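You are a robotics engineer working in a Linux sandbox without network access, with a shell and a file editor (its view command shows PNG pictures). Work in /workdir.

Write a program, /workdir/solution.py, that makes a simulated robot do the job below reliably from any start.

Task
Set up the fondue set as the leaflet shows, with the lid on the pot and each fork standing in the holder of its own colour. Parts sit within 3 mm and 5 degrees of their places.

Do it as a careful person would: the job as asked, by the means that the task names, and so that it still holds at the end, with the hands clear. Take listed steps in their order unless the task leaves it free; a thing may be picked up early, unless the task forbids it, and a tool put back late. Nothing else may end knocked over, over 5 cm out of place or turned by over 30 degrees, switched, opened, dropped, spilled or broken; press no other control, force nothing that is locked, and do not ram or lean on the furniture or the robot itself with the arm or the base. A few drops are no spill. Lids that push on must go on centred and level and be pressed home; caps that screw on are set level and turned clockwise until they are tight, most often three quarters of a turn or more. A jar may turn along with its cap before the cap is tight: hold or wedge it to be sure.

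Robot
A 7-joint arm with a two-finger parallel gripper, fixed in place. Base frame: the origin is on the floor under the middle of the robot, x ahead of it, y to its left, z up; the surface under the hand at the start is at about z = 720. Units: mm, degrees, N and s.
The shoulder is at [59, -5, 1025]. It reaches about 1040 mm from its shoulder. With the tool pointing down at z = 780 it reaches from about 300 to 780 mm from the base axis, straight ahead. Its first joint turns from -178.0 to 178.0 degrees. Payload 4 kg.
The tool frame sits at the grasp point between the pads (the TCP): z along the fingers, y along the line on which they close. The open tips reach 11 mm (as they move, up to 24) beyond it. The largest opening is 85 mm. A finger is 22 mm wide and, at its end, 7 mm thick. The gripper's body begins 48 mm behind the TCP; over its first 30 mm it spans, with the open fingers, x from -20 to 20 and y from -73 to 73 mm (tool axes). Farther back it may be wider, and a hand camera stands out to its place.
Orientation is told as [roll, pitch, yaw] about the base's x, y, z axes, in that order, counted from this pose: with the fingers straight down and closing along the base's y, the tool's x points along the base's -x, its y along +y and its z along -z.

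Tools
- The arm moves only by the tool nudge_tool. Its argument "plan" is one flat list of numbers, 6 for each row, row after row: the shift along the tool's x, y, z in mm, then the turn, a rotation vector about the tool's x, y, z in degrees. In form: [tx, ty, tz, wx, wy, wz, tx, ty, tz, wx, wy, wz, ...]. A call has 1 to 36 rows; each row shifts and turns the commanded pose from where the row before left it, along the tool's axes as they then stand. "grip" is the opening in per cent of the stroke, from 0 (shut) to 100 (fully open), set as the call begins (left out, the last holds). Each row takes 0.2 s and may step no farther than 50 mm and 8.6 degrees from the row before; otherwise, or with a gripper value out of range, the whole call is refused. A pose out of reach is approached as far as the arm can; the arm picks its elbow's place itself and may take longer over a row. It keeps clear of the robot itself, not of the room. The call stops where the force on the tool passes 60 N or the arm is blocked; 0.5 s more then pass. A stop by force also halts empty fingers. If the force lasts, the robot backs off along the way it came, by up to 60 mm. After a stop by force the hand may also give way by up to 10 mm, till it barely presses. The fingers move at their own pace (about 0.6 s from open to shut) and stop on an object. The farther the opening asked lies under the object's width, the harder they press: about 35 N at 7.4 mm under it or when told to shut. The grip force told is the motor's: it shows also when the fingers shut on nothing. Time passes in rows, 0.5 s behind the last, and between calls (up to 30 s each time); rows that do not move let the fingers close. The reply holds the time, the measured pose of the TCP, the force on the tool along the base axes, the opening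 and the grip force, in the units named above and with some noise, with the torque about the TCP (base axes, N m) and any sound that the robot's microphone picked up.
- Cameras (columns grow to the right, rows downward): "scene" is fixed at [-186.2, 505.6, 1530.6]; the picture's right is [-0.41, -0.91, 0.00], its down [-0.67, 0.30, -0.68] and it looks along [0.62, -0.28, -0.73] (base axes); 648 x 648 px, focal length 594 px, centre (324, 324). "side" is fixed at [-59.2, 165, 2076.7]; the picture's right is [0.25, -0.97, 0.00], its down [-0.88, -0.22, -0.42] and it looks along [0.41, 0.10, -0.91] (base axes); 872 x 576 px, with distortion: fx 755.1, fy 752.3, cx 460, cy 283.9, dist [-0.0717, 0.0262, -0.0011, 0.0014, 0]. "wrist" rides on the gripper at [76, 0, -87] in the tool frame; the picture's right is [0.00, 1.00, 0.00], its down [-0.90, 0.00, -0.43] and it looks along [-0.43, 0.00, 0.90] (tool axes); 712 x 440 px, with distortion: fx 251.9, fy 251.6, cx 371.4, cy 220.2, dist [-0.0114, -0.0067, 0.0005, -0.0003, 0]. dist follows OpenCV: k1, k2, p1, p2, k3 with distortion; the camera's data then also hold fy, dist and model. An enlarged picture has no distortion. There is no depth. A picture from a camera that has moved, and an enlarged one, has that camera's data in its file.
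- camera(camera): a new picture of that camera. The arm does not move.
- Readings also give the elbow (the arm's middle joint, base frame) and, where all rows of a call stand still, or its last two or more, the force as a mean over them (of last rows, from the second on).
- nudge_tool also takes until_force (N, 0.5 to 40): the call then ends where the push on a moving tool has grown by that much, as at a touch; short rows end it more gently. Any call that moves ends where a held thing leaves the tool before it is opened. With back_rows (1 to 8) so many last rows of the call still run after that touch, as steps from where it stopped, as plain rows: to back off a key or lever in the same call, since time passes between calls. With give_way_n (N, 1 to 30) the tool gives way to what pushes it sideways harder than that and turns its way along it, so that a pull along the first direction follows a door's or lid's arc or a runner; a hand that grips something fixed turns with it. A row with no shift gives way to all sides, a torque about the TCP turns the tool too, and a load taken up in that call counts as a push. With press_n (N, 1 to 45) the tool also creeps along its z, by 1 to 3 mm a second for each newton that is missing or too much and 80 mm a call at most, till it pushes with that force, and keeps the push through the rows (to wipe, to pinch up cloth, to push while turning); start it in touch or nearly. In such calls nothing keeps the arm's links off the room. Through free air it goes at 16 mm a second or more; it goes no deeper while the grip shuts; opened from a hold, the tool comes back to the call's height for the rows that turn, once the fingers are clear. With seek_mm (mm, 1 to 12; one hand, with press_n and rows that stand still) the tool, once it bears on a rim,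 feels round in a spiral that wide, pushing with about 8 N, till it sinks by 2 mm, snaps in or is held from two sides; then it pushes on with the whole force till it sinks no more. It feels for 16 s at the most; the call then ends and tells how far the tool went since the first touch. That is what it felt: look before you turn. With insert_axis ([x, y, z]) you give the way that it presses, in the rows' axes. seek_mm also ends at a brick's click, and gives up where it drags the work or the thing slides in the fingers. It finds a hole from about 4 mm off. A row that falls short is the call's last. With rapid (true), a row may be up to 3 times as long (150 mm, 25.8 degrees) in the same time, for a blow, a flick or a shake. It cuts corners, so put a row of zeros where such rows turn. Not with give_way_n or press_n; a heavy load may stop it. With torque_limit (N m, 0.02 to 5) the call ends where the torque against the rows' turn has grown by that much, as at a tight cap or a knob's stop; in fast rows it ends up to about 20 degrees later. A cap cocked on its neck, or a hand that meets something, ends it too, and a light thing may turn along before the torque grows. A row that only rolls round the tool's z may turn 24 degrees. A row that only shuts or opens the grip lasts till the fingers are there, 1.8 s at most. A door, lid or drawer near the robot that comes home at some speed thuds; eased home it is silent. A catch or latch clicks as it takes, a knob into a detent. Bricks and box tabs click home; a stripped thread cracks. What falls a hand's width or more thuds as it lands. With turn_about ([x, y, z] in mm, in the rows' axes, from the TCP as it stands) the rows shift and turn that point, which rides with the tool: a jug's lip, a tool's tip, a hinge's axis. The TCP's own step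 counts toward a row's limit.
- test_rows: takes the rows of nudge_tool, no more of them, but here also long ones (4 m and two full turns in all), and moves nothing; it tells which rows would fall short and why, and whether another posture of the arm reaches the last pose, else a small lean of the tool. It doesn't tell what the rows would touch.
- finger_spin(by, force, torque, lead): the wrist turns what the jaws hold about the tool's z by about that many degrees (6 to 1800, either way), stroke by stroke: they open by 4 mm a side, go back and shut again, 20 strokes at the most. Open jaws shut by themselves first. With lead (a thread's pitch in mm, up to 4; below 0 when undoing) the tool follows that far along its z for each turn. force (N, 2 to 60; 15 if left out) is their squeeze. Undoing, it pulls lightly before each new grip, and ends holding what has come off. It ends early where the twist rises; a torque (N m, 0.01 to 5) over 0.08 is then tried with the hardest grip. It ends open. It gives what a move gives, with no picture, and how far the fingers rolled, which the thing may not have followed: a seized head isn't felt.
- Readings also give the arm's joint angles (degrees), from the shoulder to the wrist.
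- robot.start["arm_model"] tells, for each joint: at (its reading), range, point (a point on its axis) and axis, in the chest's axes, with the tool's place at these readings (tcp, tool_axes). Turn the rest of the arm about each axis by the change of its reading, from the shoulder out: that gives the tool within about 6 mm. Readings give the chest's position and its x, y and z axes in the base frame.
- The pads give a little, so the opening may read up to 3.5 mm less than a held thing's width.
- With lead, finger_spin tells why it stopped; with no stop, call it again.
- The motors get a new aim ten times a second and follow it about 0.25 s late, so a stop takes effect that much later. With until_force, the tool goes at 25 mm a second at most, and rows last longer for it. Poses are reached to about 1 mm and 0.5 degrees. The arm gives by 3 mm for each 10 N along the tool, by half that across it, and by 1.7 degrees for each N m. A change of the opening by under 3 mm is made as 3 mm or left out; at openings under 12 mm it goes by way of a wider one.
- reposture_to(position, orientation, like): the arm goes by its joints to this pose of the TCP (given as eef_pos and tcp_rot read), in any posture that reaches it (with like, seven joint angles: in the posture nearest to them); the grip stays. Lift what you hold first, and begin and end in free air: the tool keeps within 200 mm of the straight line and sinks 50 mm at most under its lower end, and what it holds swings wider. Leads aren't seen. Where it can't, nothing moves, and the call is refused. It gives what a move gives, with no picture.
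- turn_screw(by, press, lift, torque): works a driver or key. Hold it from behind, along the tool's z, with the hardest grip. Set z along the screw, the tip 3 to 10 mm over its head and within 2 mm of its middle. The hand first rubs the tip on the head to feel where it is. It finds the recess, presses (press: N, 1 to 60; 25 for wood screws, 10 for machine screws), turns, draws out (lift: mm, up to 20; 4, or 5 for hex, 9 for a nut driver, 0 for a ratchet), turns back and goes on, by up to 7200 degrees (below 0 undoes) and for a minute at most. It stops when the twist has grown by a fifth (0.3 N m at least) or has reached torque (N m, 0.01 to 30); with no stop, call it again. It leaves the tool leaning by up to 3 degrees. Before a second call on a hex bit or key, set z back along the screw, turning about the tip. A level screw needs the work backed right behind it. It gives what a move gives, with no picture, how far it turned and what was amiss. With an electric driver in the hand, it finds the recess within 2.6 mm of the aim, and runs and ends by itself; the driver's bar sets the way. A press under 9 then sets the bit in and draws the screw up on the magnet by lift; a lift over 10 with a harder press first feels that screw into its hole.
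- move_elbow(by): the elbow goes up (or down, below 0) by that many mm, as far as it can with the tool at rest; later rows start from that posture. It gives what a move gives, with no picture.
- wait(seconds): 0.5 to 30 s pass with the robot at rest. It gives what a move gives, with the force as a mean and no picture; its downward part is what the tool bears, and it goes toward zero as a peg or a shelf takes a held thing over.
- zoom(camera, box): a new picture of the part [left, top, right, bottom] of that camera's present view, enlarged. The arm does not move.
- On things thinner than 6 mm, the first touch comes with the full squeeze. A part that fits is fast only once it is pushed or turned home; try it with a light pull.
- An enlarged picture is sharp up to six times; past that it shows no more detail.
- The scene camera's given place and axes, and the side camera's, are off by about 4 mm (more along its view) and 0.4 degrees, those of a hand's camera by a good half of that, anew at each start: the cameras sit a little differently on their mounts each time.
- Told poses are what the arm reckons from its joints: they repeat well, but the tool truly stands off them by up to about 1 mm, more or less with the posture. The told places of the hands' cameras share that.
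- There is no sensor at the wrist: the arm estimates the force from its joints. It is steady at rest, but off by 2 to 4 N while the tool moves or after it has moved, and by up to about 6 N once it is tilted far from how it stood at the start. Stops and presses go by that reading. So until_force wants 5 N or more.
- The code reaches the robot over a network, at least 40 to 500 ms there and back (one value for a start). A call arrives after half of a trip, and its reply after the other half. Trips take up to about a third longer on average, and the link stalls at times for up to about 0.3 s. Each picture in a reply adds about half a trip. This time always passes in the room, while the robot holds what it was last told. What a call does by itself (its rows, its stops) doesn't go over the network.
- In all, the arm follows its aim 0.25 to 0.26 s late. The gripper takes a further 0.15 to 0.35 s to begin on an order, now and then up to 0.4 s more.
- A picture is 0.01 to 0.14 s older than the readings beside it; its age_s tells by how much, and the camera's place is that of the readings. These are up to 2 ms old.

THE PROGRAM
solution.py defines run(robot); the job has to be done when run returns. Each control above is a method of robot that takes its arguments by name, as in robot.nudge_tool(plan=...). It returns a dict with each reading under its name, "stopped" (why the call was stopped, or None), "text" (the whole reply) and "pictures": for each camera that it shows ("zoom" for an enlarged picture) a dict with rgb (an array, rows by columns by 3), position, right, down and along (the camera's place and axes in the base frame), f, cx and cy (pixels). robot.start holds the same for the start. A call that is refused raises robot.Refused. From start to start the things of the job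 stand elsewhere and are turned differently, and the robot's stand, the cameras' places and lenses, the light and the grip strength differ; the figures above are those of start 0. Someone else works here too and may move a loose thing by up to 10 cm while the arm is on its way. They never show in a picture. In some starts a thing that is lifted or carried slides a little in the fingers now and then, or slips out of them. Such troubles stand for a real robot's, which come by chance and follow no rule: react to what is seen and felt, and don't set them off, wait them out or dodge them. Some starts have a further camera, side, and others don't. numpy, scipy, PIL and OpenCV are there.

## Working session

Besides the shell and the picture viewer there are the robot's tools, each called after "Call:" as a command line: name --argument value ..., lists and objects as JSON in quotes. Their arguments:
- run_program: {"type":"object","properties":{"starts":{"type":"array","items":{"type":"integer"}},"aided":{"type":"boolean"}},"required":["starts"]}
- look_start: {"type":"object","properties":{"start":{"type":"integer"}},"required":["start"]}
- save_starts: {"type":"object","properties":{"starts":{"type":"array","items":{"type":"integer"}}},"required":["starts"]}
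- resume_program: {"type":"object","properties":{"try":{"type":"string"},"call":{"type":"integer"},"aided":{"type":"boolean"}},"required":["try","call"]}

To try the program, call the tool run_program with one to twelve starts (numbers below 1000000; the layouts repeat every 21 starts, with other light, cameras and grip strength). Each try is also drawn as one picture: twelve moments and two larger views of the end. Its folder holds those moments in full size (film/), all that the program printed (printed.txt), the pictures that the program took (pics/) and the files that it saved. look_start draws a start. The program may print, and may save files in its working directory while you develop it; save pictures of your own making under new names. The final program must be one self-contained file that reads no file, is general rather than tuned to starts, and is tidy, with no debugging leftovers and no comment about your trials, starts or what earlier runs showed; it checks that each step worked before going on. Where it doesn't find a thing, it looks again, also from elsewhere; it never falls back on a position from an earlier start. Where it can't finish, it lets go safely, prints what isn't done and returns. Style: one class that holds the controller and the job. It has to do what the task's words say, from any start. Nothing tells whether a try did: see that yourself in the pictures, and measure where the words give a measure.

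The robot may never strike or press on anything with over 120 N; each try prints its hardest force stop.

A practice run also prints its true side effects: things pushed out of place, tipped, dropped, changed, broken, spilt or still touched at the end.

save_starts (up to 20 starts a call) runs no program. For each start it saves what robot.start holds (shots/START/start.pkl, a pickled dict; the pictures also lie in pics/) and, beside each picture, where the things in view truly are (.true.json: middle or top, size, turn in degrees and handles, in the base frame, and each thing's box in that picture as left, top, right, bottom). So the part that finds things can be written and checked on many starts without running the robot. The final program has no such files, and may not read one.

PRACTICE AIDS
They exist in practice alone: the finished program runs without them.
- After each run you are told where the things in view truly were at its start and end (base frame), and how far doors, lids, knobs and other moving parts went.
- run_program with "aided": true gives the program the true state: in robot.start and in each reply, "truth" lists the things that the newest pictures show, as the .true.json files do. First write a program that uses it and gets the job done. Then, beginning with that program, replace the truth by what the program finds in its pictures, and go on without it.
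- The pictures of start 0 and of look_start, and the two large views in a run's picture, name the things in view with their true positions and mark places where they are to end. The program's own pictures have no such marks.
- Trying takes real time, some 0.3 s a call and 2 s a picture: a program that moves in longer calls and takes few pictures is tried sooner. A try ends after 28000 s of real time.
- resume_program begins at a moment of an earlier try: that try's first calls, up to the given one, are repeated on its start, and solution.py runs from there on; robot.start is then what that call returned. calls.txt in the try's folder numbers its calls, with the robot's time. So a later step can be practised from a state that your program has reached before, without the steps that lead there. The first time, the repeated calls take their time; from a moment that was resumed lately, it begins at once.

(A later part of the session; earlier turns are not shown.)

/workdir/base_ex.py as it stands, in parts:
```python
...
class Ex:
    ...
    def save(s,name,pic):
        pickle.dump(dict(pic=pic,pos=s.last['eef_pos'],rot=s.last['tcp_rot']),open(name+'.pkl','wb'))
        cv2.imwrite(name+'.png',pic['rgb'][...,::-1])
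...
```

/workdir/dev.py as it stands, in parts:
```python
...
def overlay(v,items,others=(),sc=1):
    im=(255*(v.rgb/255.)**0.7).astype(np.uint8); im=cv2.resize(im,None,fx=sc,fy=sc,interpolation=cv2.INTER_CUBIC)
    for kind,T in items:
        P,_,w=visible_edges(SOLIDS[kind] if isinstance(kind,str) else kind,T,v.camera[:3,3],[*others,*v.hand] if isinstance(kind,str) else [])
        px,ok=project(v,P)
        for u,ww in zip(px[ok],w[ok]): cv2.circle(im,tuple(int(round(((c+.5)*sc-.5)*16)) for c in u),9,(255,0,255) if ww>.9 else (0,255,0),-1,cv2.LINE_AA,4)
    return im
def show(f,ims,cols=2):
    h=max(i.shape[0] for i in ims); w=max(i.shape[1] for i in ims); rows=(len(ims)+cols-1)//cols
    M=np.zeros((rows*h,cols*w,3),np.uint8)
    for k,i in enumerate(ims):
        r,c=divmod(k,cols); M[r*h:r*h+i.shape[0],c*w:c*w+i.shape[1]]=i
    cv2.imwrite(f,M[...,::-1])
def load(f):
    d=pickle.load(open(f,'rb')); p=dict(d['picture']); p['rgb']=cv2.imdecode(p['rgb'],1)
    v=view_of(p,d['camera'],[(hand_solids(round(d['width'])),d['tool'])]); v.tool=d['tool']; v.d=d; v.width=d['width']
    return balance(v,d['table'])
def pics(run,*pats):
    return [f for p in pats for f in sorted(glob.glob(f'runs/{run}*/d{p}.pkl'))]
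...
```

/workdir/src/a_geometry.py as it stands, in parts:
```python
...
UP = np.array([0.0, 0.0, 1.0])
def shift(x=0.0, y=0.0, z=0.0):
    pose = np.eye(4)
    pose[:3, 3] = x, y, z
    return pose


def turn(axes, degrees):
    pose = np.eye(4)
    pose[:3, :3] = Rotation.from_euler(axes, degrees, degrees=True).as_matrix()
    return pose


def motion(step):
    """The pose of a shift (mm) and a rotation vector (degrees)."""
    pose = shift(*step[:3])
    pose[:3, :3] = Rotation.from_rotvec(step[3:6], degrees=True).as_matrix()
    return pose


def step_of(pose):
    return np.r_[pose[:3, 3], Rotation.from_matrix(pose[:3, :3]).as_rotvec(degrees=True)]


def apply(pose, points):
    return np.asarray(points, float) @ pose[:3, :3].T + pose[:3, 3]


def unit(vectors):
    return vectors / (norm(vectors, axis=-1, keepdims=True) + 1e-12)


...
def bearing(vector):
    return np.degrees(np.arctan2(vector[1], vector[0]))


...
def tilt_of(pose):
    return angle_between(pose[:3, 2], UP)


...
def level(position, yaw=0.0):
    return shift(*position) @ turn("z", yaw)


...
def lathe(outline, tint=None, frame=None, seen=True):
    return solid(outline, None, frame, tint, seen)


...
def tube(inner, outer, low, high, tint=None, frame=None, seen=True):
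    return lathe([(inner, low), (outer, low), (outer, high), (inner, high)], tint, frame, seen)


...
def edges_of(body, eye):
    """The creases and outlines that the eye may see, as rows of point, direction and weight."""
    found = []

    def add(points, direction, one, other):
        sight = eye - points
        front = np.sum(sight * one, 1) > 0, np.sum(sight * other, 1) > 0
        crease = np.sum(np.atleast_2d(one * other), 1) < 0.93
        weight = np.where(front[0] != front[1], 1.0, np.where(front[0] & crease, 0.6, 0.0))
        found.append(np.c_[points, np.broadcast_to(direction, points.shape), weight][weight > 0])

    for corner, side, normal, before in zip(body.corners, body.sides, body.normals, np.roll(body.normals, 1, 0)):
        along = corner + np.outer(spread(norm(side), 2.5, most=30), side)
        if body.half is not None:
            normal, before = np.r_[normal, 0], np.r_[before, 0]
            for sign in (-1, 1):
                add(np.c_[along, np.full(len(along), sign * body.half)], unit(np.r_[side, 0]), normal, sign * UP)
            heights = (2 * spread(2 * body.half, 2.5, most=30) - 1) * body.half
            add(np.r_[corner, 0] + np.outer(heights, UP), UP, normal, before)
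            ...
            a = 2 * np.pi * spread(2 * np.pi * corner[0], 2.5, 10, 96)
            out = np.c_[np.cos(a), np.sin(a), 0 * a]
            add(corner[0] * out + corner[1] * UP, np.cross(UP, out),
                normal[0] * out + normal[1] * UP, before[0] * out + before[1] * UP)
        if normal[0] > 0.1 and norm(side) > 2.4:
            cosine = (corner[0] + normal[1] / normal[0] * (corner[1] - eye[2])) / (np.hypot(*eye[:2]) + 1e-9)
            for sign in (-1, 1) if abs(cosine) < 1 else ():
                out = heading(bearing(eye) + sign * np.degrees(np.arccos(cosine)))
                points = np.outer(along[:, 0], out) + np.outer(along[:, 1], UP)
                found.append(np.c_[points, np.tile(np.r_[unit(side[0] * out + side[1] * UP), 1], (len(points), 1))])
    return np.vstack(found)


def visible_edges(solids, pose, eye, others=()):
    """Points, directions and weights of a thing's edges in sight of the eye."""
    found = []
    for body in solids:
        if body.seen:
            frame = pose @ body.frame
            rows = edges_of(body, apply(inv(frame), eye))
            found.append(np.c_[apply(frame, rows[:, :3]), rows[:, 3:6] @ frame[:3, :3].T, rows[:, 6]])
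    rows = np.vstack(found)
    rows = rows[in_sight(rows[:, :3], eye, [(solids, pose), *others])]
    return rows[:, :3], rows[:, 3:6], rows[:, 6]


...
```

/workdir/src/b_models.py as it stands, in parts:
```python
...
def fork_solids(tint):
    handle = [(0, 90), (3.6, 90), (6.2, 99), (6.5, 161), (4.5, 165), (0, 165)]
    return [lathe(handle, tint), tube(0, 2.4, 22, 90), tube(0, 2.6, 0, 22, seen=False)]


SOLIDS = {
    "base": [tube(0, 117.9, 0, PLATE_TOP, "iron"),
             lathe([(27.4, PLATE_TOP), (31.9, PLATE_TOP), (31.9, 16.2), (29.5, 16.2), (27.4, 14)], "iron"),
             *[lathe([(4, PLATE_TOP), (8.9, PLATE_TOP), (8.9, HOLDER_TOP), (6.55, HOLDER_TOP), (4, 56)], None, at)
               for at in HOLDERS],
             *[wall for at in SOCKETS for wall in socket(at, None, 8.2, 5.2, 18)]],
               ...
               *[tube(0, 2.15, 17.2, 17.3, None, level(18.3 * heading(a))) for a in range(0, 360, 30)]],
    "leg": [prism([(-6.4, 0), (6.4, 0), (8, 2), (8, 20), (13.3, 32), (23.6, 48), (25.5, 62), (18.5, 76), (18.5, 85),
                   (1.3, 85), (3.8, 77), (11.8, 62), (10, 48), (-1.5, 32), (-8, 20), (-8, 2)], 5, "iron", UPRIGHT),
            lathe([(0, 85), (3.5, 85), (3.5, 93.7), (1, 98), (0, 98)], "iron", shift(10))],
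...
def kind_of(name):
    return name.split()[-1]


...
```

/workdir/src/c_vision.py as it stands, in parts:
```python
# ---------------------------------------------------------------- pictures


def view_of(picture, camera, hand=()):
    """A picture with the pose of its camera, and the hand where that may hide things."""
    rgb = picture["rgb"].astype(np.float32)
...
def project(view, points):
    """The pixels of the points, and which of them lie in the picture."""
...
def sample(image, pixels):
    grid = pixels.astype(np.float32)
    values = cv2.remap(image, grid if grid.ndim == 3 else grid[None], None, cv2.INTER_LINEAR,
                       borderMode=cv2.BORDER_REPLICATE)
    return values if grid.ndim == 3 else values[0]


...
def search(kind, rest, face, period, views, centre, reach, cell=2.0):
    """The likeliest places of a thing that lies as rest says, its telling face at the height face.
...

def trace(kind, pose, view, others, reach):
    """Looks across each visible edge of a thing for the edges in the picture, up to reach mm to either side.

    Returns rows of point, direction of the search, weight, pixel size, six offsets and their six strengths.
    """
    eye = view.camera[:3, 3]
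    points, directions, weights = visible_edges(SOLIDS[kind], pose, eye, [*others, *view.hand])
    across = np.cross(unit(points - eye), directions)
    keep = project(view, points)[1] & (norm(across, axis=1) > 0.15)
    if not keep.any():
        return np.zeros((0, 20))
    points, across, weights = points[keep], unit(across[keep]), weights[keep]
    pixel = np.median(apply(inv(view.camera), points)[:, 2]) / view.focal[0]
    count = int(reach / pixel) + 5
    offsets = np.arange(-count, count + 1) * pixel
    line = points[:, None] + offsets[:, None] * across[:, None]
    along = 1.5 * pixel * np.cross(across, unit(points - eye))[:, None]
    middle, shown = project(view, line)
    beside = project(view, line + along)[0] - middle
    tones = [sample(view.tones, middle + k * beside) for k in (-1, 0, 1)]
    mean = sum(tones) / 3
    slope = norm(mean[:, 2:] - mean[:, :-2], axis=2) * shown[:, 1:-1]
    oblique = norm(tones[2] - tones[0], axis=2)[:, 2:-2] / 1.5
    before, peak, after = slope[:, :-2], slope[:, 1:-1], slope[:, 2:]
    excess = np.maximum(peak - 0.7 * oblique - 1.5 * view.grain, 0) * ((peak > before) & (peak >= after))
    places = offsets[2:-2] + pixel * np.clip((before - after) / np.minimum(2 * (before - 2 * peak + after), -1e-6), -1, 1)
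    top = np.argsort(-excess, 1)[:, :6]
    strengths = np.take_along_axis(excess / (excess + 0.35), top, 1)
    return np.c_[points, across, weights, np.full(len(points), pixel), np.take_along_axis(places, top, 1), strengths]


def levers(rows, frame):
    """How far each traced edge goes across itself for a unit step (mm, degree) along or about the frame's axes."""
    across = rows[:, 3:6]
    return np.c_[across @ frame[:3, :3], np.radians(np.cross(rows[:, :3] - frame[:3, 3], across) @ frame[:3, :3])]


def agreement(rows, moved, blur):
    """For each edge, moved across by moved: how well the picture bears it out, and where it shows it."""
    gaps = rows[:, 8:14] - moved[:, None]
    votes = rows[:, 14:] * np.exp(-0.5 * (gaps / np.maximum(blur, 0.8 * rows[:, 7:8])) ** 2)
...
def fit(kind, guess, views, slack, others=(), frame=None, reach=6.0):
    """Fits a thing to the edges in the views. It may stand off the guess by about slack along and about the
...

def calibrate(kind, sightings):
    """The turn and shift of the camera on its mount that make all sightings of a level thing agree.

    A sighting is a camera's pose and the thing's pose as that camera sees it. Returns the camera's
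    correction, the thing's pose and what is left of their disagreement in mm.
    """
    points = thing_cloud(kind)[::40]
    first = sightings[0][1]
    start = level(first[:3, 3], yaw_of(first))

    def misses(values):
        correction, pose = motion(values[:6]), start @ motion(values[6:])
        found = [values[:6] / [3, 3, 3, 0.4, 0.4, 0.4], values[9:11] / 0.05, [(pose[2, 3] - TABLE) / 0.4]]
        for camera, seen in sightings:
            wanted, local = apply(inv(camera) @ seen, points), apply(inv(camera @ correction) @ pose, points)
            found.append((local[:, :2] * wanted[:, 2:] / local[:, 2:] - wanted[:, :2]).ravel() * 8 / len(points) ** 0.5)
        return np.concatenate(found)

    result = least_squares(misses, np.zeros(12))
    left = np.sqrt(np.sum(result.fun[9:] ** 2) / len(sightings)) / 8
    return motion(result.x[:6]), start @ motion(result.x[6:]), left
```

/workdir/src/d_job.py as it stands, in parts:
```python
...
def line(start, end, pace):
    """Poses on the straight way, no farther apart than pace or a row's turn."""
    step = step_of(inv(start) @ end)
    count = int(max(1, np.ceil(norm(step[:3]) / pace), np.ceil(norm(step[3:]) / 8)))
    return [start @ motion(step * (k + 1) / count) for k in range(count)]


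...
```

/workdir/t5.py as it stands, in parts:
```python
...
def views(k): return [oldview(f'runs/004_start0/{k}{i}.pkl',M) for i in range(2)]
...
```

View /workdir/v/a.png

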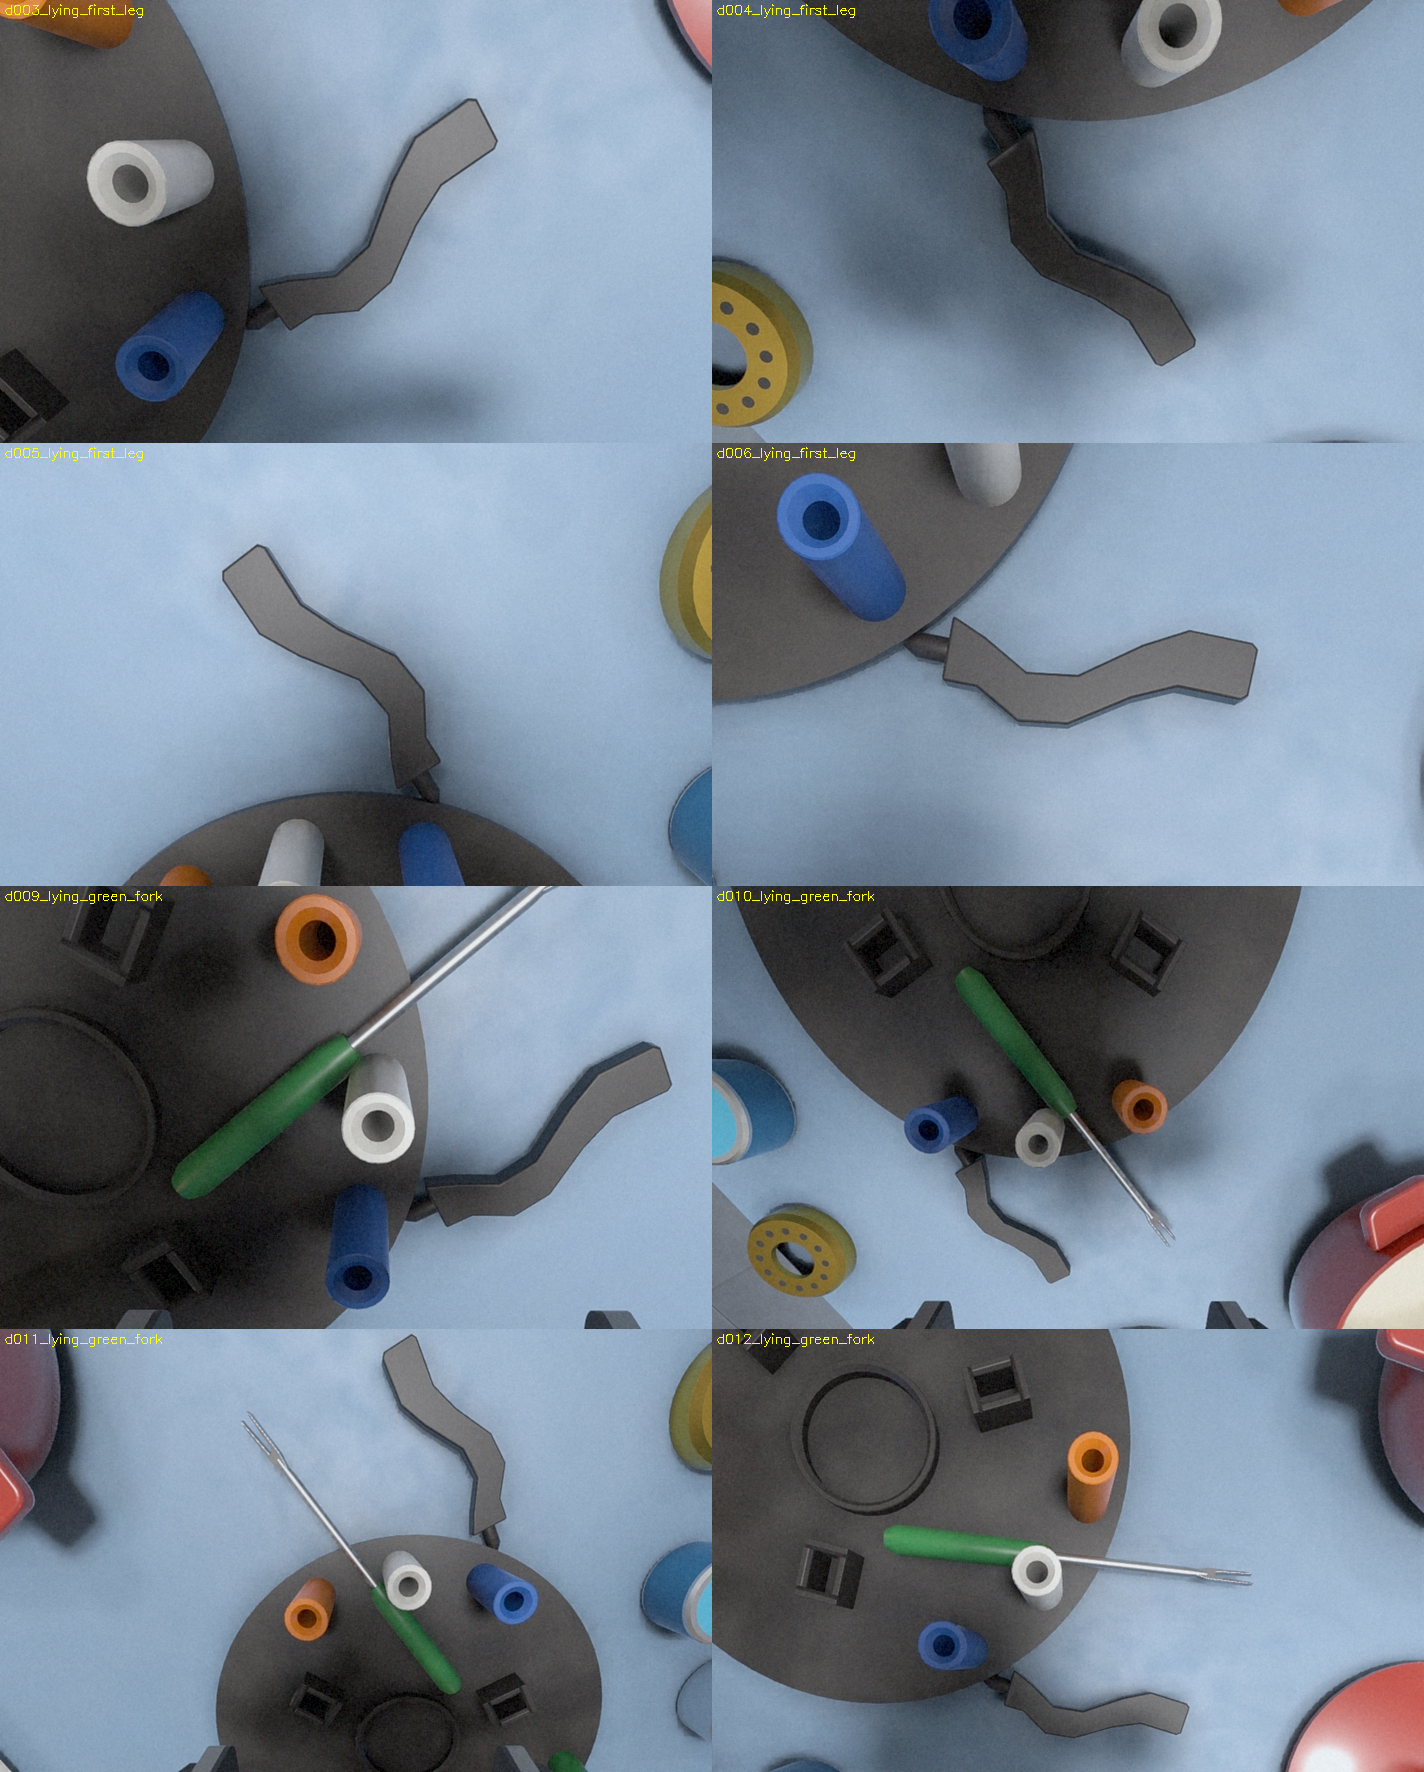

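```bash
cd /workdir && cat > t11.py <<'E'
from dev import *
V=[load(f) for f in pics('014_start2','*lying_first*')]
best=None
for s in (90,-90):
  for yaw in (-136,44):
    g=level([563.3,96.3,724.9],yaw)@turn('x',s)@shift(-8.8,0,-49)
    p,su=fit('leg',g,V,[2,1,2,1,2,1],reach=6); print(s,yaw,su)
    if best is None or su>best[1]: best=p,su
P=best[0]; print(P); np.save('exp/legpose.npy',P)
def rect(v,P,xs,zs,y,sc):
    X,Z=np.meshgrid(np.arange(*xs,1/sc),np.arange(*zs,1/sc),indexing='ij')
    pts=apply(P,np.dstack([X,np.full(X.shape,y),Z]))
    im=sample(v.rgb,project(v,pts)[0]); return (255*(im/255.)**0.7).astype(np.uint8)
up=5*np.sign(P[2,1]); ims=[]; sc=12
for v in V[:1]+V[2:]:
    im=rect(v,P,(-11,29),(-3,101),up,sc)
    c=SOLIDS['leg'][0].corners
    cv2.polylines(im,[np.round(np.c_[c[:,1]+3,c[:,0]+11]*sc).astype(np.int32)],True,(255,0,255),1,cv2.LINE_AA)
    ims.append(im)
show('v/a.png',ims,1)
E
python3 t11.py
```

```text
90 -136 0.5752127541105747
90 44 0.11239480062573814
-90 -136 0.20189796368784876
-90 44 0.17396507717832432
[[ -0.72   0.01  -0.7  603.96]
 [ -0.7    0.01   0.72  65.91]
 [  0.02   1.     0.   722.99]
 [  0.     0.     0.     1.  ]]
```

View /workdir/v/a.png

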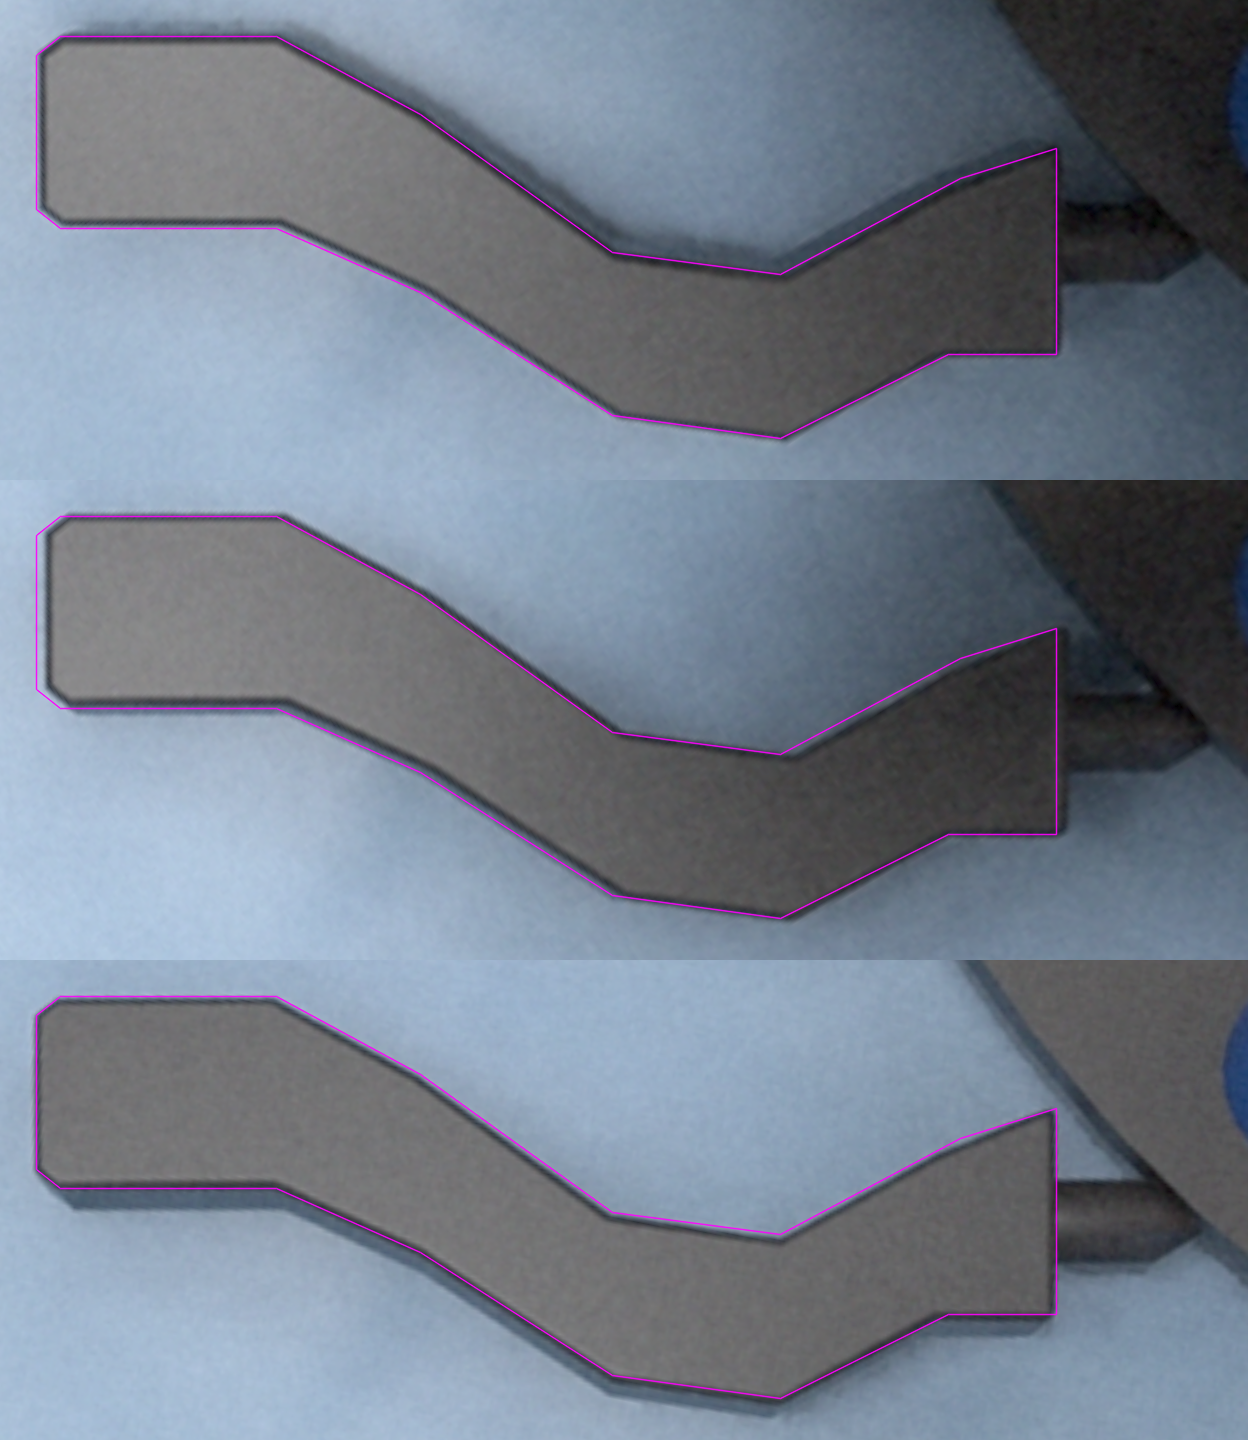

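```bash
cd /workdir && cat > t12.py <<'E'
from dev import *
V=[load(f) for f in pics('014_start2','*lying_green*')]
best=None
for tilt in (86,88,90):
    g=level([590.3,158.3,734.5],-124-90)@turn('y',tilt)@shift(0,0,-82.5)
    p,su=fit('fork',g,V,[2,2,3,2,2,.01],frame=g@shift(z=82),reach=9); print(su,tilt_of(p))
    if best is None or su>best[1]: best=p,su
P=best[0]; print(P); np.save('exp/forkpose.npy',P)
def rect(v,P,xs,zs,sc):
    eye=apply(inv(P),v.camera[:3,3]); Q=P@turn('z',bearing(eye)+90)
    X,Z=np.meshgrid(np.arange(*xs,1/sc),np.arange(*zs,1/sc),indexing='ij')
    pts=apply(Q,np.dstack([X,0*X,Z]))
    im=sample(v.rgb,project(v,pts)[0]); return (255*(im/255.)**0.6).astype(np.uint8)
ims=[]; sc=8.5
for v in V:
    im=rect(v,P,(-12,12),(-5,170),sc)
    for b in SOLIDS['fork']:
      c=b.corners
      cv2.polylines(im,[np.round(np.c_[c[:,1]+5,c[:,0]+12]*sc).astype(np.int32)],True,(255,0,255),1,cv2.LINE_AA)
    for z in range(0,170,10): cv2.putText(im,str(z),(int((z+5)*sc)-4,12),0,.4,(255,255,0),1); cv2.line(im,(int((z+5)*sc),14),(int((z+5)*sc),24),(255,255,0))
    ims.append(im)
show('v/a.png',ims,1)
E
python3 t12.py
```

```text
0.4557222074832645 89.39333404051241
0.45710683991427975 89.49346749834979
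0.45666263537439655 89.54096208367618
[[ -0.01  -0.57  -0.82 657.64]
 [  0.    -0.82   0.57 111.81]
 [ -1.     0.     0.01 729.54]
 [  0.     0.     0.     1.  ]]
```

View /workdir/v/a.png

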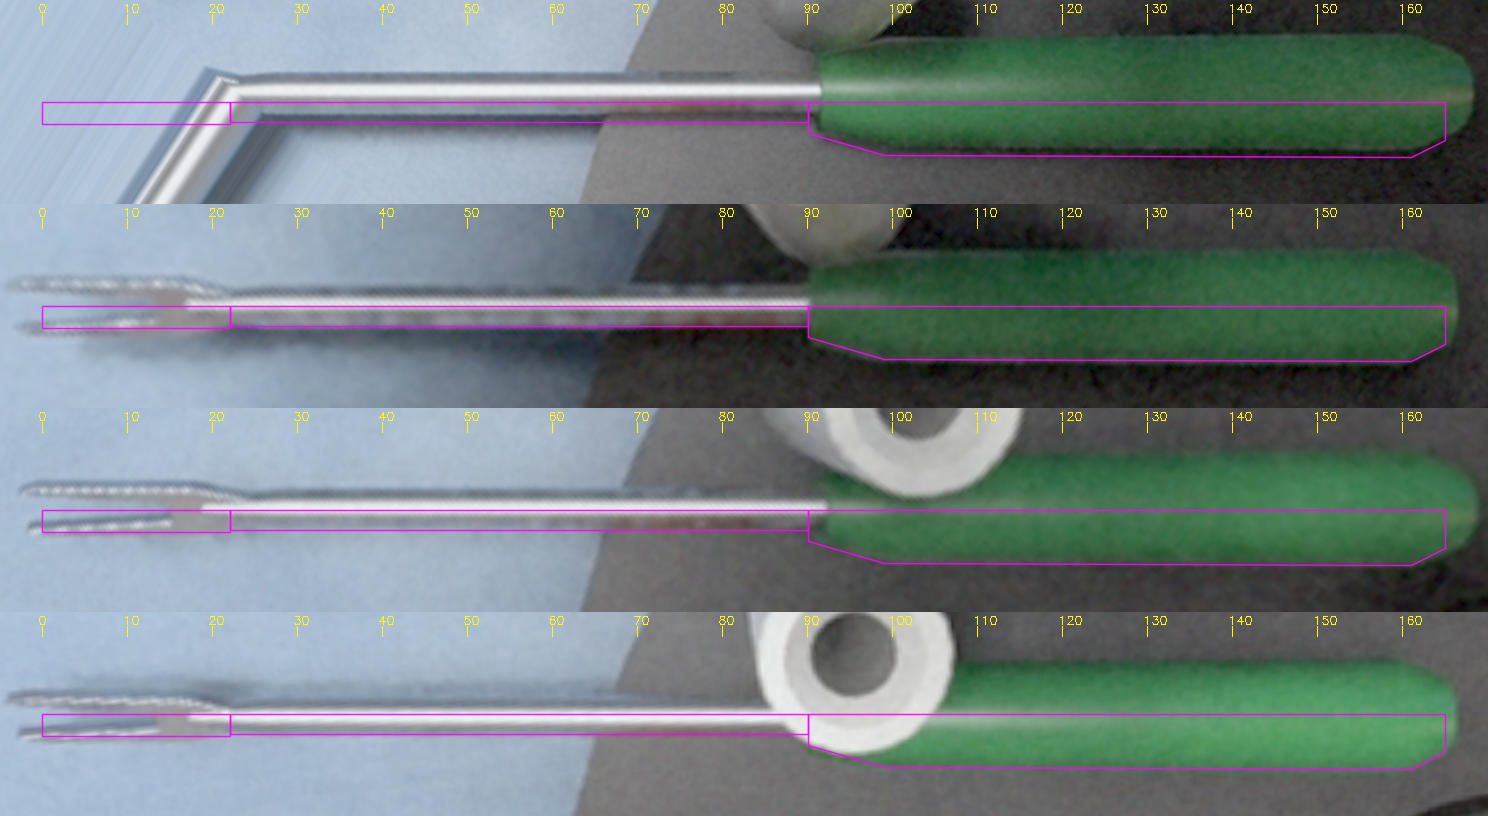

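```bash
cd /workdir && cp -r src src_v1 && python3 - <<'E'
import re
def sub(f,a,b):
    s=open(f).read(); assert s.count(a)==1,(f,a,s.count(a)); open(f,'w').write(s.replace(a,b))
g='src/a_geometry.py'
sub(g,'''    """The creases and outlines that the eye may see, as rows of point, direction and weight."""
    found = []

    def add(points, direction, one, other):
        sight = eye - points
        front = np.sum(sight * one, 1) > 0, np.sum(sight * other, 1) > 0
        crease = np.sum(np.atleast_2d(one * other), 1) < 0.93
        weight = np.where(front[0] != front[1], 1.0, np.where(front[0] & crease, 0.6, 0.0))
        found.append(np.c_[points, np.broadcast_to(direction, points.shape), weight][weight > 0])
''','''    """The creases and outlines that the eye may see, as rows of point, direction and whether it is an outline.

    The directions run clockwise round the solid as the eye sees it.
    """
    found = []

    def add(points, direction, one, other, outline=False):
        sight = eye - points
        front = np.sum(sight * one, 1) > 0, np.sum(sight * other, 1) > 0
        outline = outline | (front[0] != front[1])
        crease = front[0] & (np.sum(np.atleast_2d(one * other), 1) < 0.93)
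        sense = np.where(np.sum(np.cross(direction, sight) * (one + other), 1) > 0, 1, -1)
        found.append(np.c_[points, sense[:, None] * direction, outline][outline | crease])
''')
sub(g,'''                points = np.outer(along[:, 0], out) + np.outer(along[:, 1], UP)
                found.append(np.c_[points, np.tile(np.r_[unit(side[0] * out + side[1] * UP), 1], (len(points), 1))])
''','''                add(np.outer(along[:, 0], out) + np.outer(along[:, 1], UP), unit(side[0] * out + side[1] * UP),
                    out, out, True)
''')
sub(g,'''"""Points, directions and weights of a thing's edges in sight of the eye."""''','''"""Points and directions of a thing's edges in sight of the eye, and which of them are outlines."""''')
v='src/c_vision.py'
s=open(v).read()
a=s.index('def trace('); b=s.index('def calibrate(')
new='''def trace(kind, pose, view, others, reach):
    """Looks across each visible edge of a thing for the edges in the picture, up to reach mm to either side.

    Returns rows of point, direction of the search, whether it is an outline, weight, pixel size, six offsets and
    their six strengths.
    """
    eye = view.camera[:3, 3]
    points, directions, outline = visible_edges(SOLIDS[kind], pose, eye, [*others, *view.hand])
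    across = np.cross(unit(points - eye), directions)
    keep = project(view, points)[1] & (norm(across, axis=1) > 0.15)
    if keep.sum() < 6:
        return np.zeros((0, 21))
    edges = np.c_[points, unit(across), outline][keep]
    weights = evened(edges, ((0.6 + 0.4 * outline) * norm(across, axis=1))[keep])
    points, across = edges[:, :3], edges[:, 3:6]
    pixel = np.median(apply(inv(view.camera), points)[:, 2]) / view.focal[0]
    count = int(reach / pixel) + 5
    offsets = np.arange(-count, count + 1) * pixel
    line = points[:, None] + offsets[:, None] * across[:, None]
    along = 1.5 * pixel * np.cross(across, unit(points - eye))[:, None]
    middle, shown = project(view, line)
    beside = project(view, line + along)[0] - middle
    tones = [sample(view.tones, middle + k * beside) for k in (-1, 0, 1)]
    mean = sum(tones) / 3
    slope = norm(mean[:, 2:] - mean[:, :-2], axis=2) * shown[:, 1:-1]
    oblique = norm(tones[2] - tones[0], axis=2)[:, 2:-2] / 1.5
    before, peak, after = slope[:, :-2], slope[:, 1:-1], slope[:, 2:]
    excess = np.maximum(peak - 0.7 * oblique - 1.5 * view.grain, 0) * ((peak > before) & (peak >= after))
    places = offsets[2:-2] + pixel * np.clip((before - after) / np.minimum(2 * (before - 2 * peak + after), -1e-6), -1, 1)
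    top = np.argsort(-excess, 1)[:, :6]
    strengths = np.take_along_axis(excess / (excess + 0.35), top, 1)
    return np.c_[edges, weights, np.full(len(points), pixel), np.take_along_axis(places, top, 1), strengths]


def levers(rows, frame):
    """How far each traced edge goes across itself for a unit step (mm, degree) along or about the frame's axes,
    and for each mm by which the thing looks stouter than it is.
    """
    across = rows[:, 3:6]
    turns = np.radians(np.cross(rows[:, :3] - frame[:3, 3], across))
    return np.c_[across @ frame[:3, :3], turns @ frame[:3, :3], rows[:, 6]]


def evened(edges, weights):
    """Gives more weight to the few edges that alone tell of some motion, such as the ends of a long thing."""
    arms = levers(edges, shift(*edges[:, :3].mean(0)))[:, :6]
    pull = np.sum(arms @ inv(arms.T * weights @ arms / weights.sum() + 0.01 * np.eye(6)) * arms, 1)
    return weights * np.clip(pull / np.average(pull, weights=weights), 0.5, 6)


def agreement(rows, moved, blur):
    """For each edge, moved across by moved: how well the picture bears it out, and where it shows it."""
    gaps = rows[:, 9:15] - moved[:, None]
    votes = rows[:, 15:] * np.exp(-0.5 * (gaps / np.maximum(blur, 0.8 * rows[:, 8:9])) ** 2)
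    best = votes.argmax(1)[:, None]
    return np.take_along_axis(votes, best, 1)[:, 0], np.take_along_axis(rows[:, 9:15], best, 1)[:, 0]


def scatter_step(rows, arms, so_far, reach, blur):
    """The step, in units of the prior's spread, that best lays the edges on the picture's: by random search."""
    rows, arms = rows[::len(rows) // 500 + 1], arms[::len(rows) // 500 + 1]
    offsets, size = np.arange(-reach, reach, blur / 2), len(so_far)
    table = np.array([agreement(rows, np.full(len(rows), s), blur)[0] for s in offsets]).T
    table = np.pad(table * (rows[:, 7] / rows[:, 7].sum())[:, None], ((0, 0), (1, 1))).astype(np.float32)
    shape = np.linalg.cholesky(inv(np.eye(size) + arms.T @ arms / len(arms) / (0.4 * reach) ** 2))
    random, steps = np.random.default_rng(0), np.zeros((1, size))
    for width in (1.2, 0.5, 0.25, 0.12):
        tries = steps[random.integers(len(steps), size=1200)] + width * random.normal(size=(1200, size)) @ shape.T
        steps = np.vstack([steps, tries])
        cells = np.clip(((steps @ arms.T + reach) / (blur / 2) + 1.5).astype(int), 0, table.shape[1] - 1)
        score = 120 * table[np.arange(len(rows)), cells].sum(1) - 0.5 * np.sum((so_far + steps) ** 2, 1)
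        steps = steps[np.argsort(-score)[:25]]
    return steps[0]


def settle_step(rows, arms, so_far, blur):
    """The same by reweighted least squares, for a model that already lies close."""
    step = np.zeros(len(so_far))
    trust = min(1.0, 100 / rows[:, 7].sum()) / 0.2 ** 2
    for _ in range(10):
        votes, places = agreement(rows, arms @ step, blur)
        weighted = arms.T * (trust * votes * rows[:, 7])
        step = np.linalg.solve(weighted @ arms + np.eye(len(step)), weighted @ places - so_far)
    return step


def fit(kind, guess, views, slack, others=(), frame=None, reach=6.0):
    """Fits a thing to the edges in the views. It may stand off the guess by about slack along and about the
    frame's axes. Returns its pose, and the share of its edges that the pictures bear out.
    """
    frame, slack = guess if frame is None else frame, np.r_[slack, SWELL]
    total, pose, support = np.zeros(7), guess, 0.0
    rounds = [(reach, reach / 6), (reach / 2, reach / 12)] if reach > 3 else []
    for span, blur in rounds + [(2.0, 0.35), (1.2, None), (1.0, None)]:
        rows = np.vstack([trace(kind, pose, view, others, span) for view in views])
        if len(rows) < 12:
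            return guess, 0.0
        arms = levers(rows, shift(*frame[:3, :3] @ (total * slack)[:3]) @ frame) * slack
        total[6] = 0
        step = scatter_step(rows, arms, total, span, blur) if blur else settle_step(rows, arms, total, 0.3)
        total = total + step
        pose = frame @ motion(total * slack) @ inv(frame) @ guess
        support = np.average(agreement(rows, arms @ step, 0.35)[0], weights=rows[:, 7])
    fit.swell = total[6] * SWELL  # DEV
    return pose, support


'''
open(v,'w').write(s[:a]+new+s[b:])
sub(v,'''# ---------------------------------------------------------------- pictures

''','''# ---------------------------------------------------------------- pictures

SWELL = 0.12

''')
m='src/b_models.py'
sub(m,'''    handle = [(0, 90), (3.6, 90), (6.2, 99), (6.5, 161), (4.5, 165), (0, 165)]
    return [lathe(handle, tint), tube(0, 2.4, 22, 90), tube(0, 2.6, 0, 22, seen=False)]''',
'''    handle = [(0, 92), (4.3, 92), (6.2, 100), (6.5, 159.5), (5, 163.3), (3.2, 165), (0, 165)]
    return [lathe(handle, tint), tube(0, 2.4, 24, 92), tube(0, 2.6, 0, 24, seen=False)]''')
sub(m,'''(8, 20), (13.3, 32), (23.6, 48), (25.5, 62), (18.5, 76), (18.5, 85),
                   (1.3, 85), (3.8, 77), (11.8, 62),''','''(8, 20), (13, 32), (23.5, 48), (25.5, 62), (18.5, 76), (18.5, 85),
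                   (1.5, 85), (4, 77), (12, 62),''')
E
cat > t13.py <<'E'
from dev import *
import re
# loose single-view fits on held parts: bias against the firm estimate
res={}
for run in ['013_start2','013_start3','013_start4','013_start7','013_start8']:
  for f in pics(run,'*_held_*'):
    v=load(f); name=v.d['items'][0][0]; g=v.d['poses'][name]; k=kind_of(name)
    n=res.setdefault(k,[])
    if k=='fork' and len(n)>=20: continue
    p0,s0=fit(name,g,[v],[0.2,0.6,0.2,0.8,0.3,0.6],(),v.tool,3.5); w0=fit.swell
    p1,s1=fit(name,g,[v],[3,1,4,2,5,2],(),v.tool,14); w1=fit.swell
    p2,s2=fit(name,g,[v],[.3,.6,4,1.5,5,1],(),v.tool,14); w2=fit.swell
    d=lambda p:step_of(inv(v.tool)@p@inv(p0)@v.tool)[[0,2,4]]
    n.append(np.r_[s0,s1-s0,s2-s0,w0,w1,d(p1),d(p2)])
for k,n in res.items():
    n=np.array(n); print(k,len(n)); print('  med',np.median(n,0)); print('  min',n.min(0)); print('  max',n.max(0))
E
time python3 t13.py
```

```text
cup 10
  med [ 0.61  0.01  0.01  0.01 -0.03  0.25 -0.53  0.14  0.2  -0.39  0.17]
  min [ 0.53 -0.   -0.   -0.06 -0.1  -0.02 -1.4  -0.33 -0.22 -1.25 -0.34]
  max [ 0.63  0.04  0.04  0.1  -0.01  0.56  0.15  0.36  0.47  0.64  0.55]
tin 10
  med [ 0.75  0.    0.   -0.06 -0.09  0.14 -0.19 -0.05  0.08 -0.11 -0.03]
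  min [ 0.69  0.    0.   -0.09 -0.12  0.05 -0.56 -0.11  0.02 -0.54 -0.06]
  max [ 0.79  0.01  0.    0.02 -0.08  0.32 -0.06  0.05  0.3  -0.    0.06]
collar 10
  med [ 0.73  0.01  0.   -0.07 -0.06  0.55 -0.72  0.6   0.11 -0.16  0.09]
  min [ 0.67  0.   -0.   -0.09 -0.07  0.02 -2.13 -0.04 -0.07 -0.64 -0.19]
  max [ 0.77  0.04  0.02 -0.06 -0.05  1.52 -0.03  1.54  0.46  0.1   0.59]
leg 30
  med [ 0.65 -0.03 -0.04 -0.08 -0.21  1.69 -0.78  5.4   0.28  0.59  4.71]
  min [ 0.55 -0.14 -0.15 -0.16 -0.43 -0.27 -4.46 -2.83 -0.1  -0.7  -0.26]
  max [ 0.74  0.12  0.11  0.05 -0.05  4.41  1.05  8.42  0.53  4.76  8.86]
ring 8
  med [ 0.73  0.    0.   -0.1  -0.11 -0.   -0.15  0.04  0.01 -0.13  0.03]
  min [ 0.7  -0.   -0.   -0.13 -0.14 -0.06 -0.26  0.01 -0.03 -0.26  0.  ]
  max [ 0.74  0.    0.   -0.07 -0.08  0.02  0.05  0.08  0.02  0.05  0.08]
pot 8
  med [ 0.68  0.    0.    0.03  0.04  0.05 -0.04  0.01  0.03 -0.    0.01]
  min [ 0.63 -0.   -0.   -0.02 -0.03 -0.75 -0.32 -0.04 -0.64 -0.52 -0.03]
  max [0.75 0.05 0.05 0.1  0.12 0.14 0.46 0.05 0.07 0.49 0.08]
lid 8
  med [ 0.75  0.    0.    0.04  0.03  0.03 -0.02 -0.01  0.01 -0.01 -0.01]
  min [ 0.34 -0.   -0.    0.01  0.01 -0.   -2.74 -0.05 -0.01 -2.69 -0.03]
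  max [0.77 0.39 0.39 0.06 0.07 0.16 0.04 0.16 0.11 0.08 0.18]
fork 20
  med [ 0.45  0.08  0.05 -0.   -0.08 -0.59 -0.79  1.25  0.19 -1.42  0.48]
  min [ 0.34  0.02 -0.02 -0.16 -0.28 -6.53 -6.38 -0.9  -0.52 -2.24 -0.07]
  max [ 0.54  0.19  0.13  0.12 -0.01  4.22  5.03  4.88  0.51 -0.61  4.07]
real	0m22.815s
user	0m44.389s
sys	0m0.138s
```

```bash
cd /workdir && cat > t14.py <<'E'
from dev import *
ims=[]
for f in pics('013_start3','*_held_first_leg')+pics('013_start7','*_held_third_leg')[:1]+pics('013_start3','*_held_red_fork')+pics('013_start7','*_held_white_fork')[:1]:
    v=load(f); name=v.d['items'][0][0]; g=v.d['poses'][name]; k=kind_of(name)
    p0,s0=fit(name,g,[v],[0.2,0.6,0.2,0.8,0.3,0.6],(),v.tool,3.5)
    p2,s2=fit(name,g,[v],[.3,.6,4,1.5,5,1],(),v.tool,14)
    print(name,s0,s2,step_of(inv(v.tool)@p2@inv(p0)@v.tool))
    x=int(project(v,apply(g,[0,0,50]))[0][0]*2)
    for p in (None,p0):
        ims.append(overlay(v,[(name,p)] if p is not None else [],sc=2)[:,x-65:x+65])
show('v/a.png',ims,12)
E
python3 t14.py
```

```text
first leg 0.657009510974606 0.6137532159326179 [ 0.07  0.02  0.71 -0.01  3.89  0.01]
first leg 0.7043341226908574 0.5764899353278554 [ 0.47  0.11  0.97  0.1   7.3  -0.13]
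third leg 0.6634439799956362 0.6415285829522115 [ 0.37 -0.03 -0.21  0.01  1.5   0.41]
red fork 0.45451100930897353 0.46797882063498 [ 0.07  0.11 -1.44  0.33  2.8  -0.01]
red fork 0.4978457955733488 0.5756846587016334 [-0.13 -0.3  -0.79 -0.19  1.51 -0.01]
white fork 0.44036685316011404 0.5015927697008924 [ 0.05  0.15 -1.38  0.09  0.23  0.01]
```

View /workdir/v/a.png

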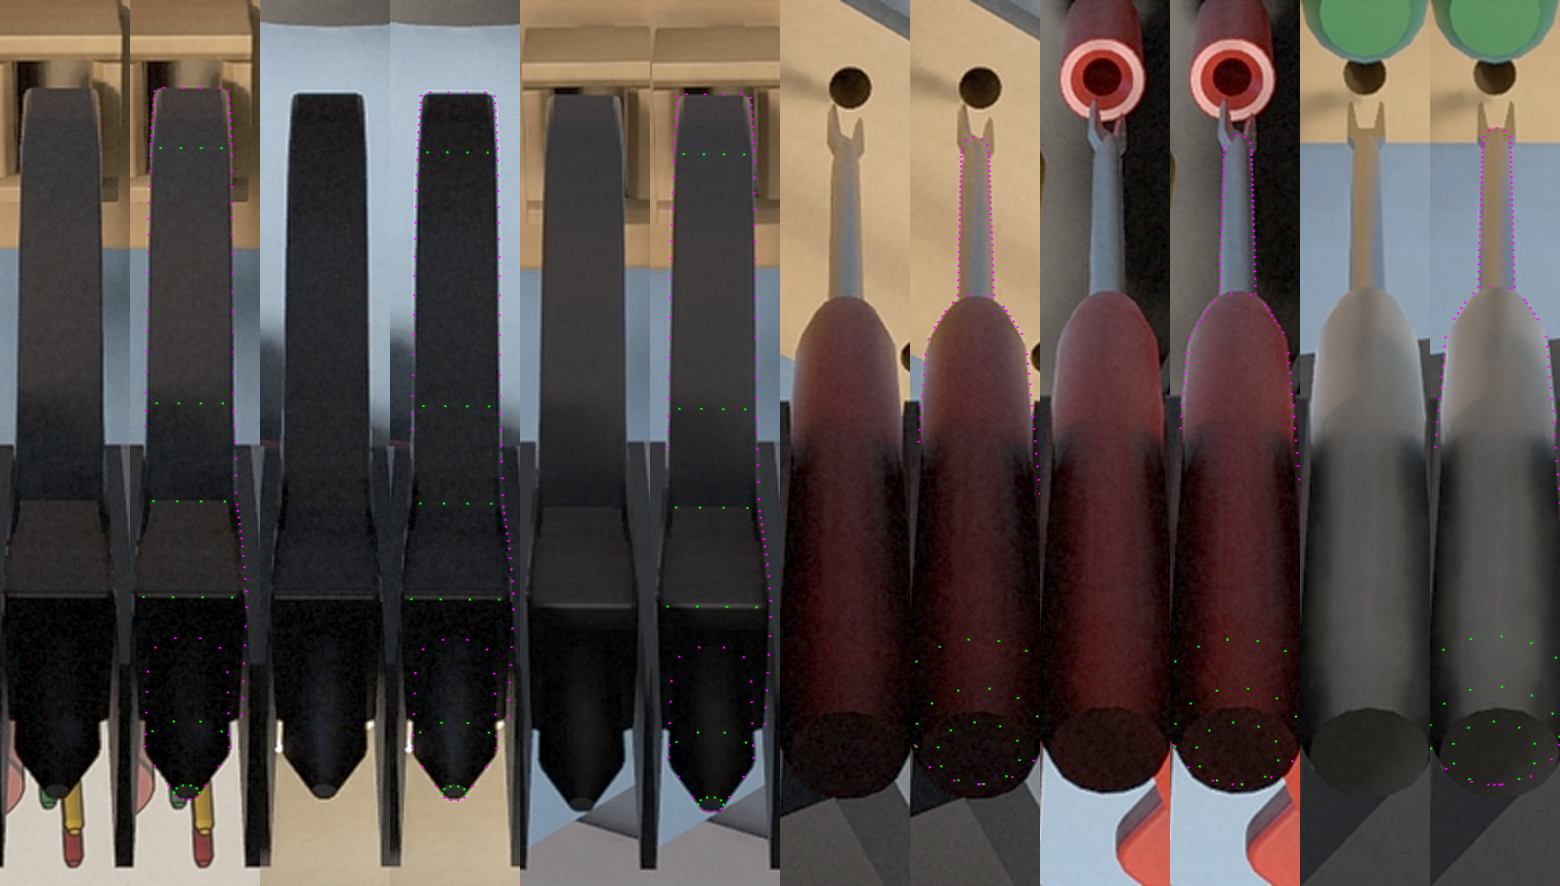

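```bash
cd /workdir && cat > t15.py <<'E'
from dev import *
f=pics('013_start3','*_held_first_leg')[1]
v=load(f); name=v.d['items'][0][0]; g=v.d['poses'][name]
g=fit(name,g,[v],[0.2,0.6,0.2,0.8,0.3,0.6],(),v.tool,3.5)[0]
rows=trace(name,g,v,(),14); loc=apply(inv(g),rows[:,:3]); acr=rows[:,3:6]@g[:3,:3]
tr=np.abs(acr[:,1])<0.5
print('weight share transversal',rows[tr,7].sum()/rows[:,7].sum())
for l,r in list(zip(loc[tr],rows[tr]))[:22]: print(l,r[6:8],r[9:12],r[15:18])
slack=np.r_[.3,.6,4,1.5,5,1,SWELL]; arms=levers(rows,v.tool)*slack
print(scatter_step(rows,arms,np.zeros(7),14,14/6)*slack)
for p in (-6,-3,0,3,6,7.3): print(p,np.average(agreement(rows,arms@(np.r_[0,0,0,0,p,0,0]/slack),14/6)[0],weights=rows[:,7]))
E
python3 t15.py
```

```text
weight share transversal 0.3932137706472077
[ 1.5   3.75 85.  ] [0.   0.93] [-9.93 -0.04  0.42] [0.95 0.87 0.64]
[ 1.5   1.25 85.  ] [0.   0.92] [-0.05  0.44  5.23] [0.89 0.63 0.36]
[ 1.5  -1.25 85.  ] [0.   0.92] [-0.05  0.45  7.72] [0.89 0.66 0.47]
[ 1.5  -3.75 85.  ] [0.   0.94] [-9.94 -0.06  0.46] [0.94 0.9  0.7 ]
[12.    3.75 62.  ] [0.   0.52] [-9.99 -9.47  2.69] [0.88 0.59 0.44]
[12.    1.25 62.  ] [0.   0.51] [-9.99 -9.46 -3.6 ] [0.89 0.62 0.42]
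[12.   -1.25 62.  ] [0.   0.51] [-10.    -9.46 -13.52] [0.88 0.66 0.52]
[12.   -3.75 62.  ] [0.   0.52] [-10.    -9.44   3.27] [0.88 0.72 0.44]
[10.    3.75 48.  ] [0.   0.58] [-5.03 -1.19 -4.36] [0.47 0.39 0.33]
[10.    1.25 48.  ] [0.   0.56] [-3.9  11.05 -6.54] [0.24 0.24 0.23]
[10.   -1.25 48.  ] [0.   0.56] [-12.56 -11.54  -8.22] [0.48 0.38 0.32]
[10.   -3.75 48.  ] [0.   0.58] [-0.85 -9.72 -7.57] [0.33 0.3  0.23]
[-8.    3.75 20.  ] [0.   1.06] [ 7.1  12.97 -4.45] [0.94 0.41 0.17]
[-8.    1.25 20.  ] [0.   1.03] [ 7.2   3.73 -4.43] [0.97 0.51 0.38]
[-8.   -1.25 20.  ] [0.   1.04] [ 7.2  -7.36  0.4 ] [0.97 0.46 0.31]
[-8.   -3.75 20.  ] [0.   1.06] [ 7.1  -1.36 13.97] [0.94 0.44 0.27]
[-8.    3.75  2.  ] [1.   2.99] [-0.12  8.81 -4.09] [0.95 0.91 0.33]
[-8.    1.25  2.  ] [1.   2.95] [-0.1   8.67 -3.95] [0.96 0.92 0.51]
[-8.   -1.25  2.  ] [1.   2.95] [-0.11  8.74 -3.96] [0.96 0.91 0.37]
[-8.   -3.75  2.  ] [1. 3.] [-0.15  8.83 -9.63] [0.96 0.91 0.33]
[ 6.67  1.08 85.  ] [1.   1.16] [-12.43   3.49 -10.66] [0.86 0.85 0.55]
[ 6.67 -1.08 85.  ] [1.   1.18] [  3.51 -12.4    4.08] [0.88 0.85 0.67]
[ 0.01  0.04  0.94 -0.11  7.52  0.08 -0.01]
-6 0.6716893536548868
-3 0.7113241033789146
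0 0.7937472735300379
3 0.6967494502126149
6 0.7656715184493565
7.3 0.8046763718001573
```

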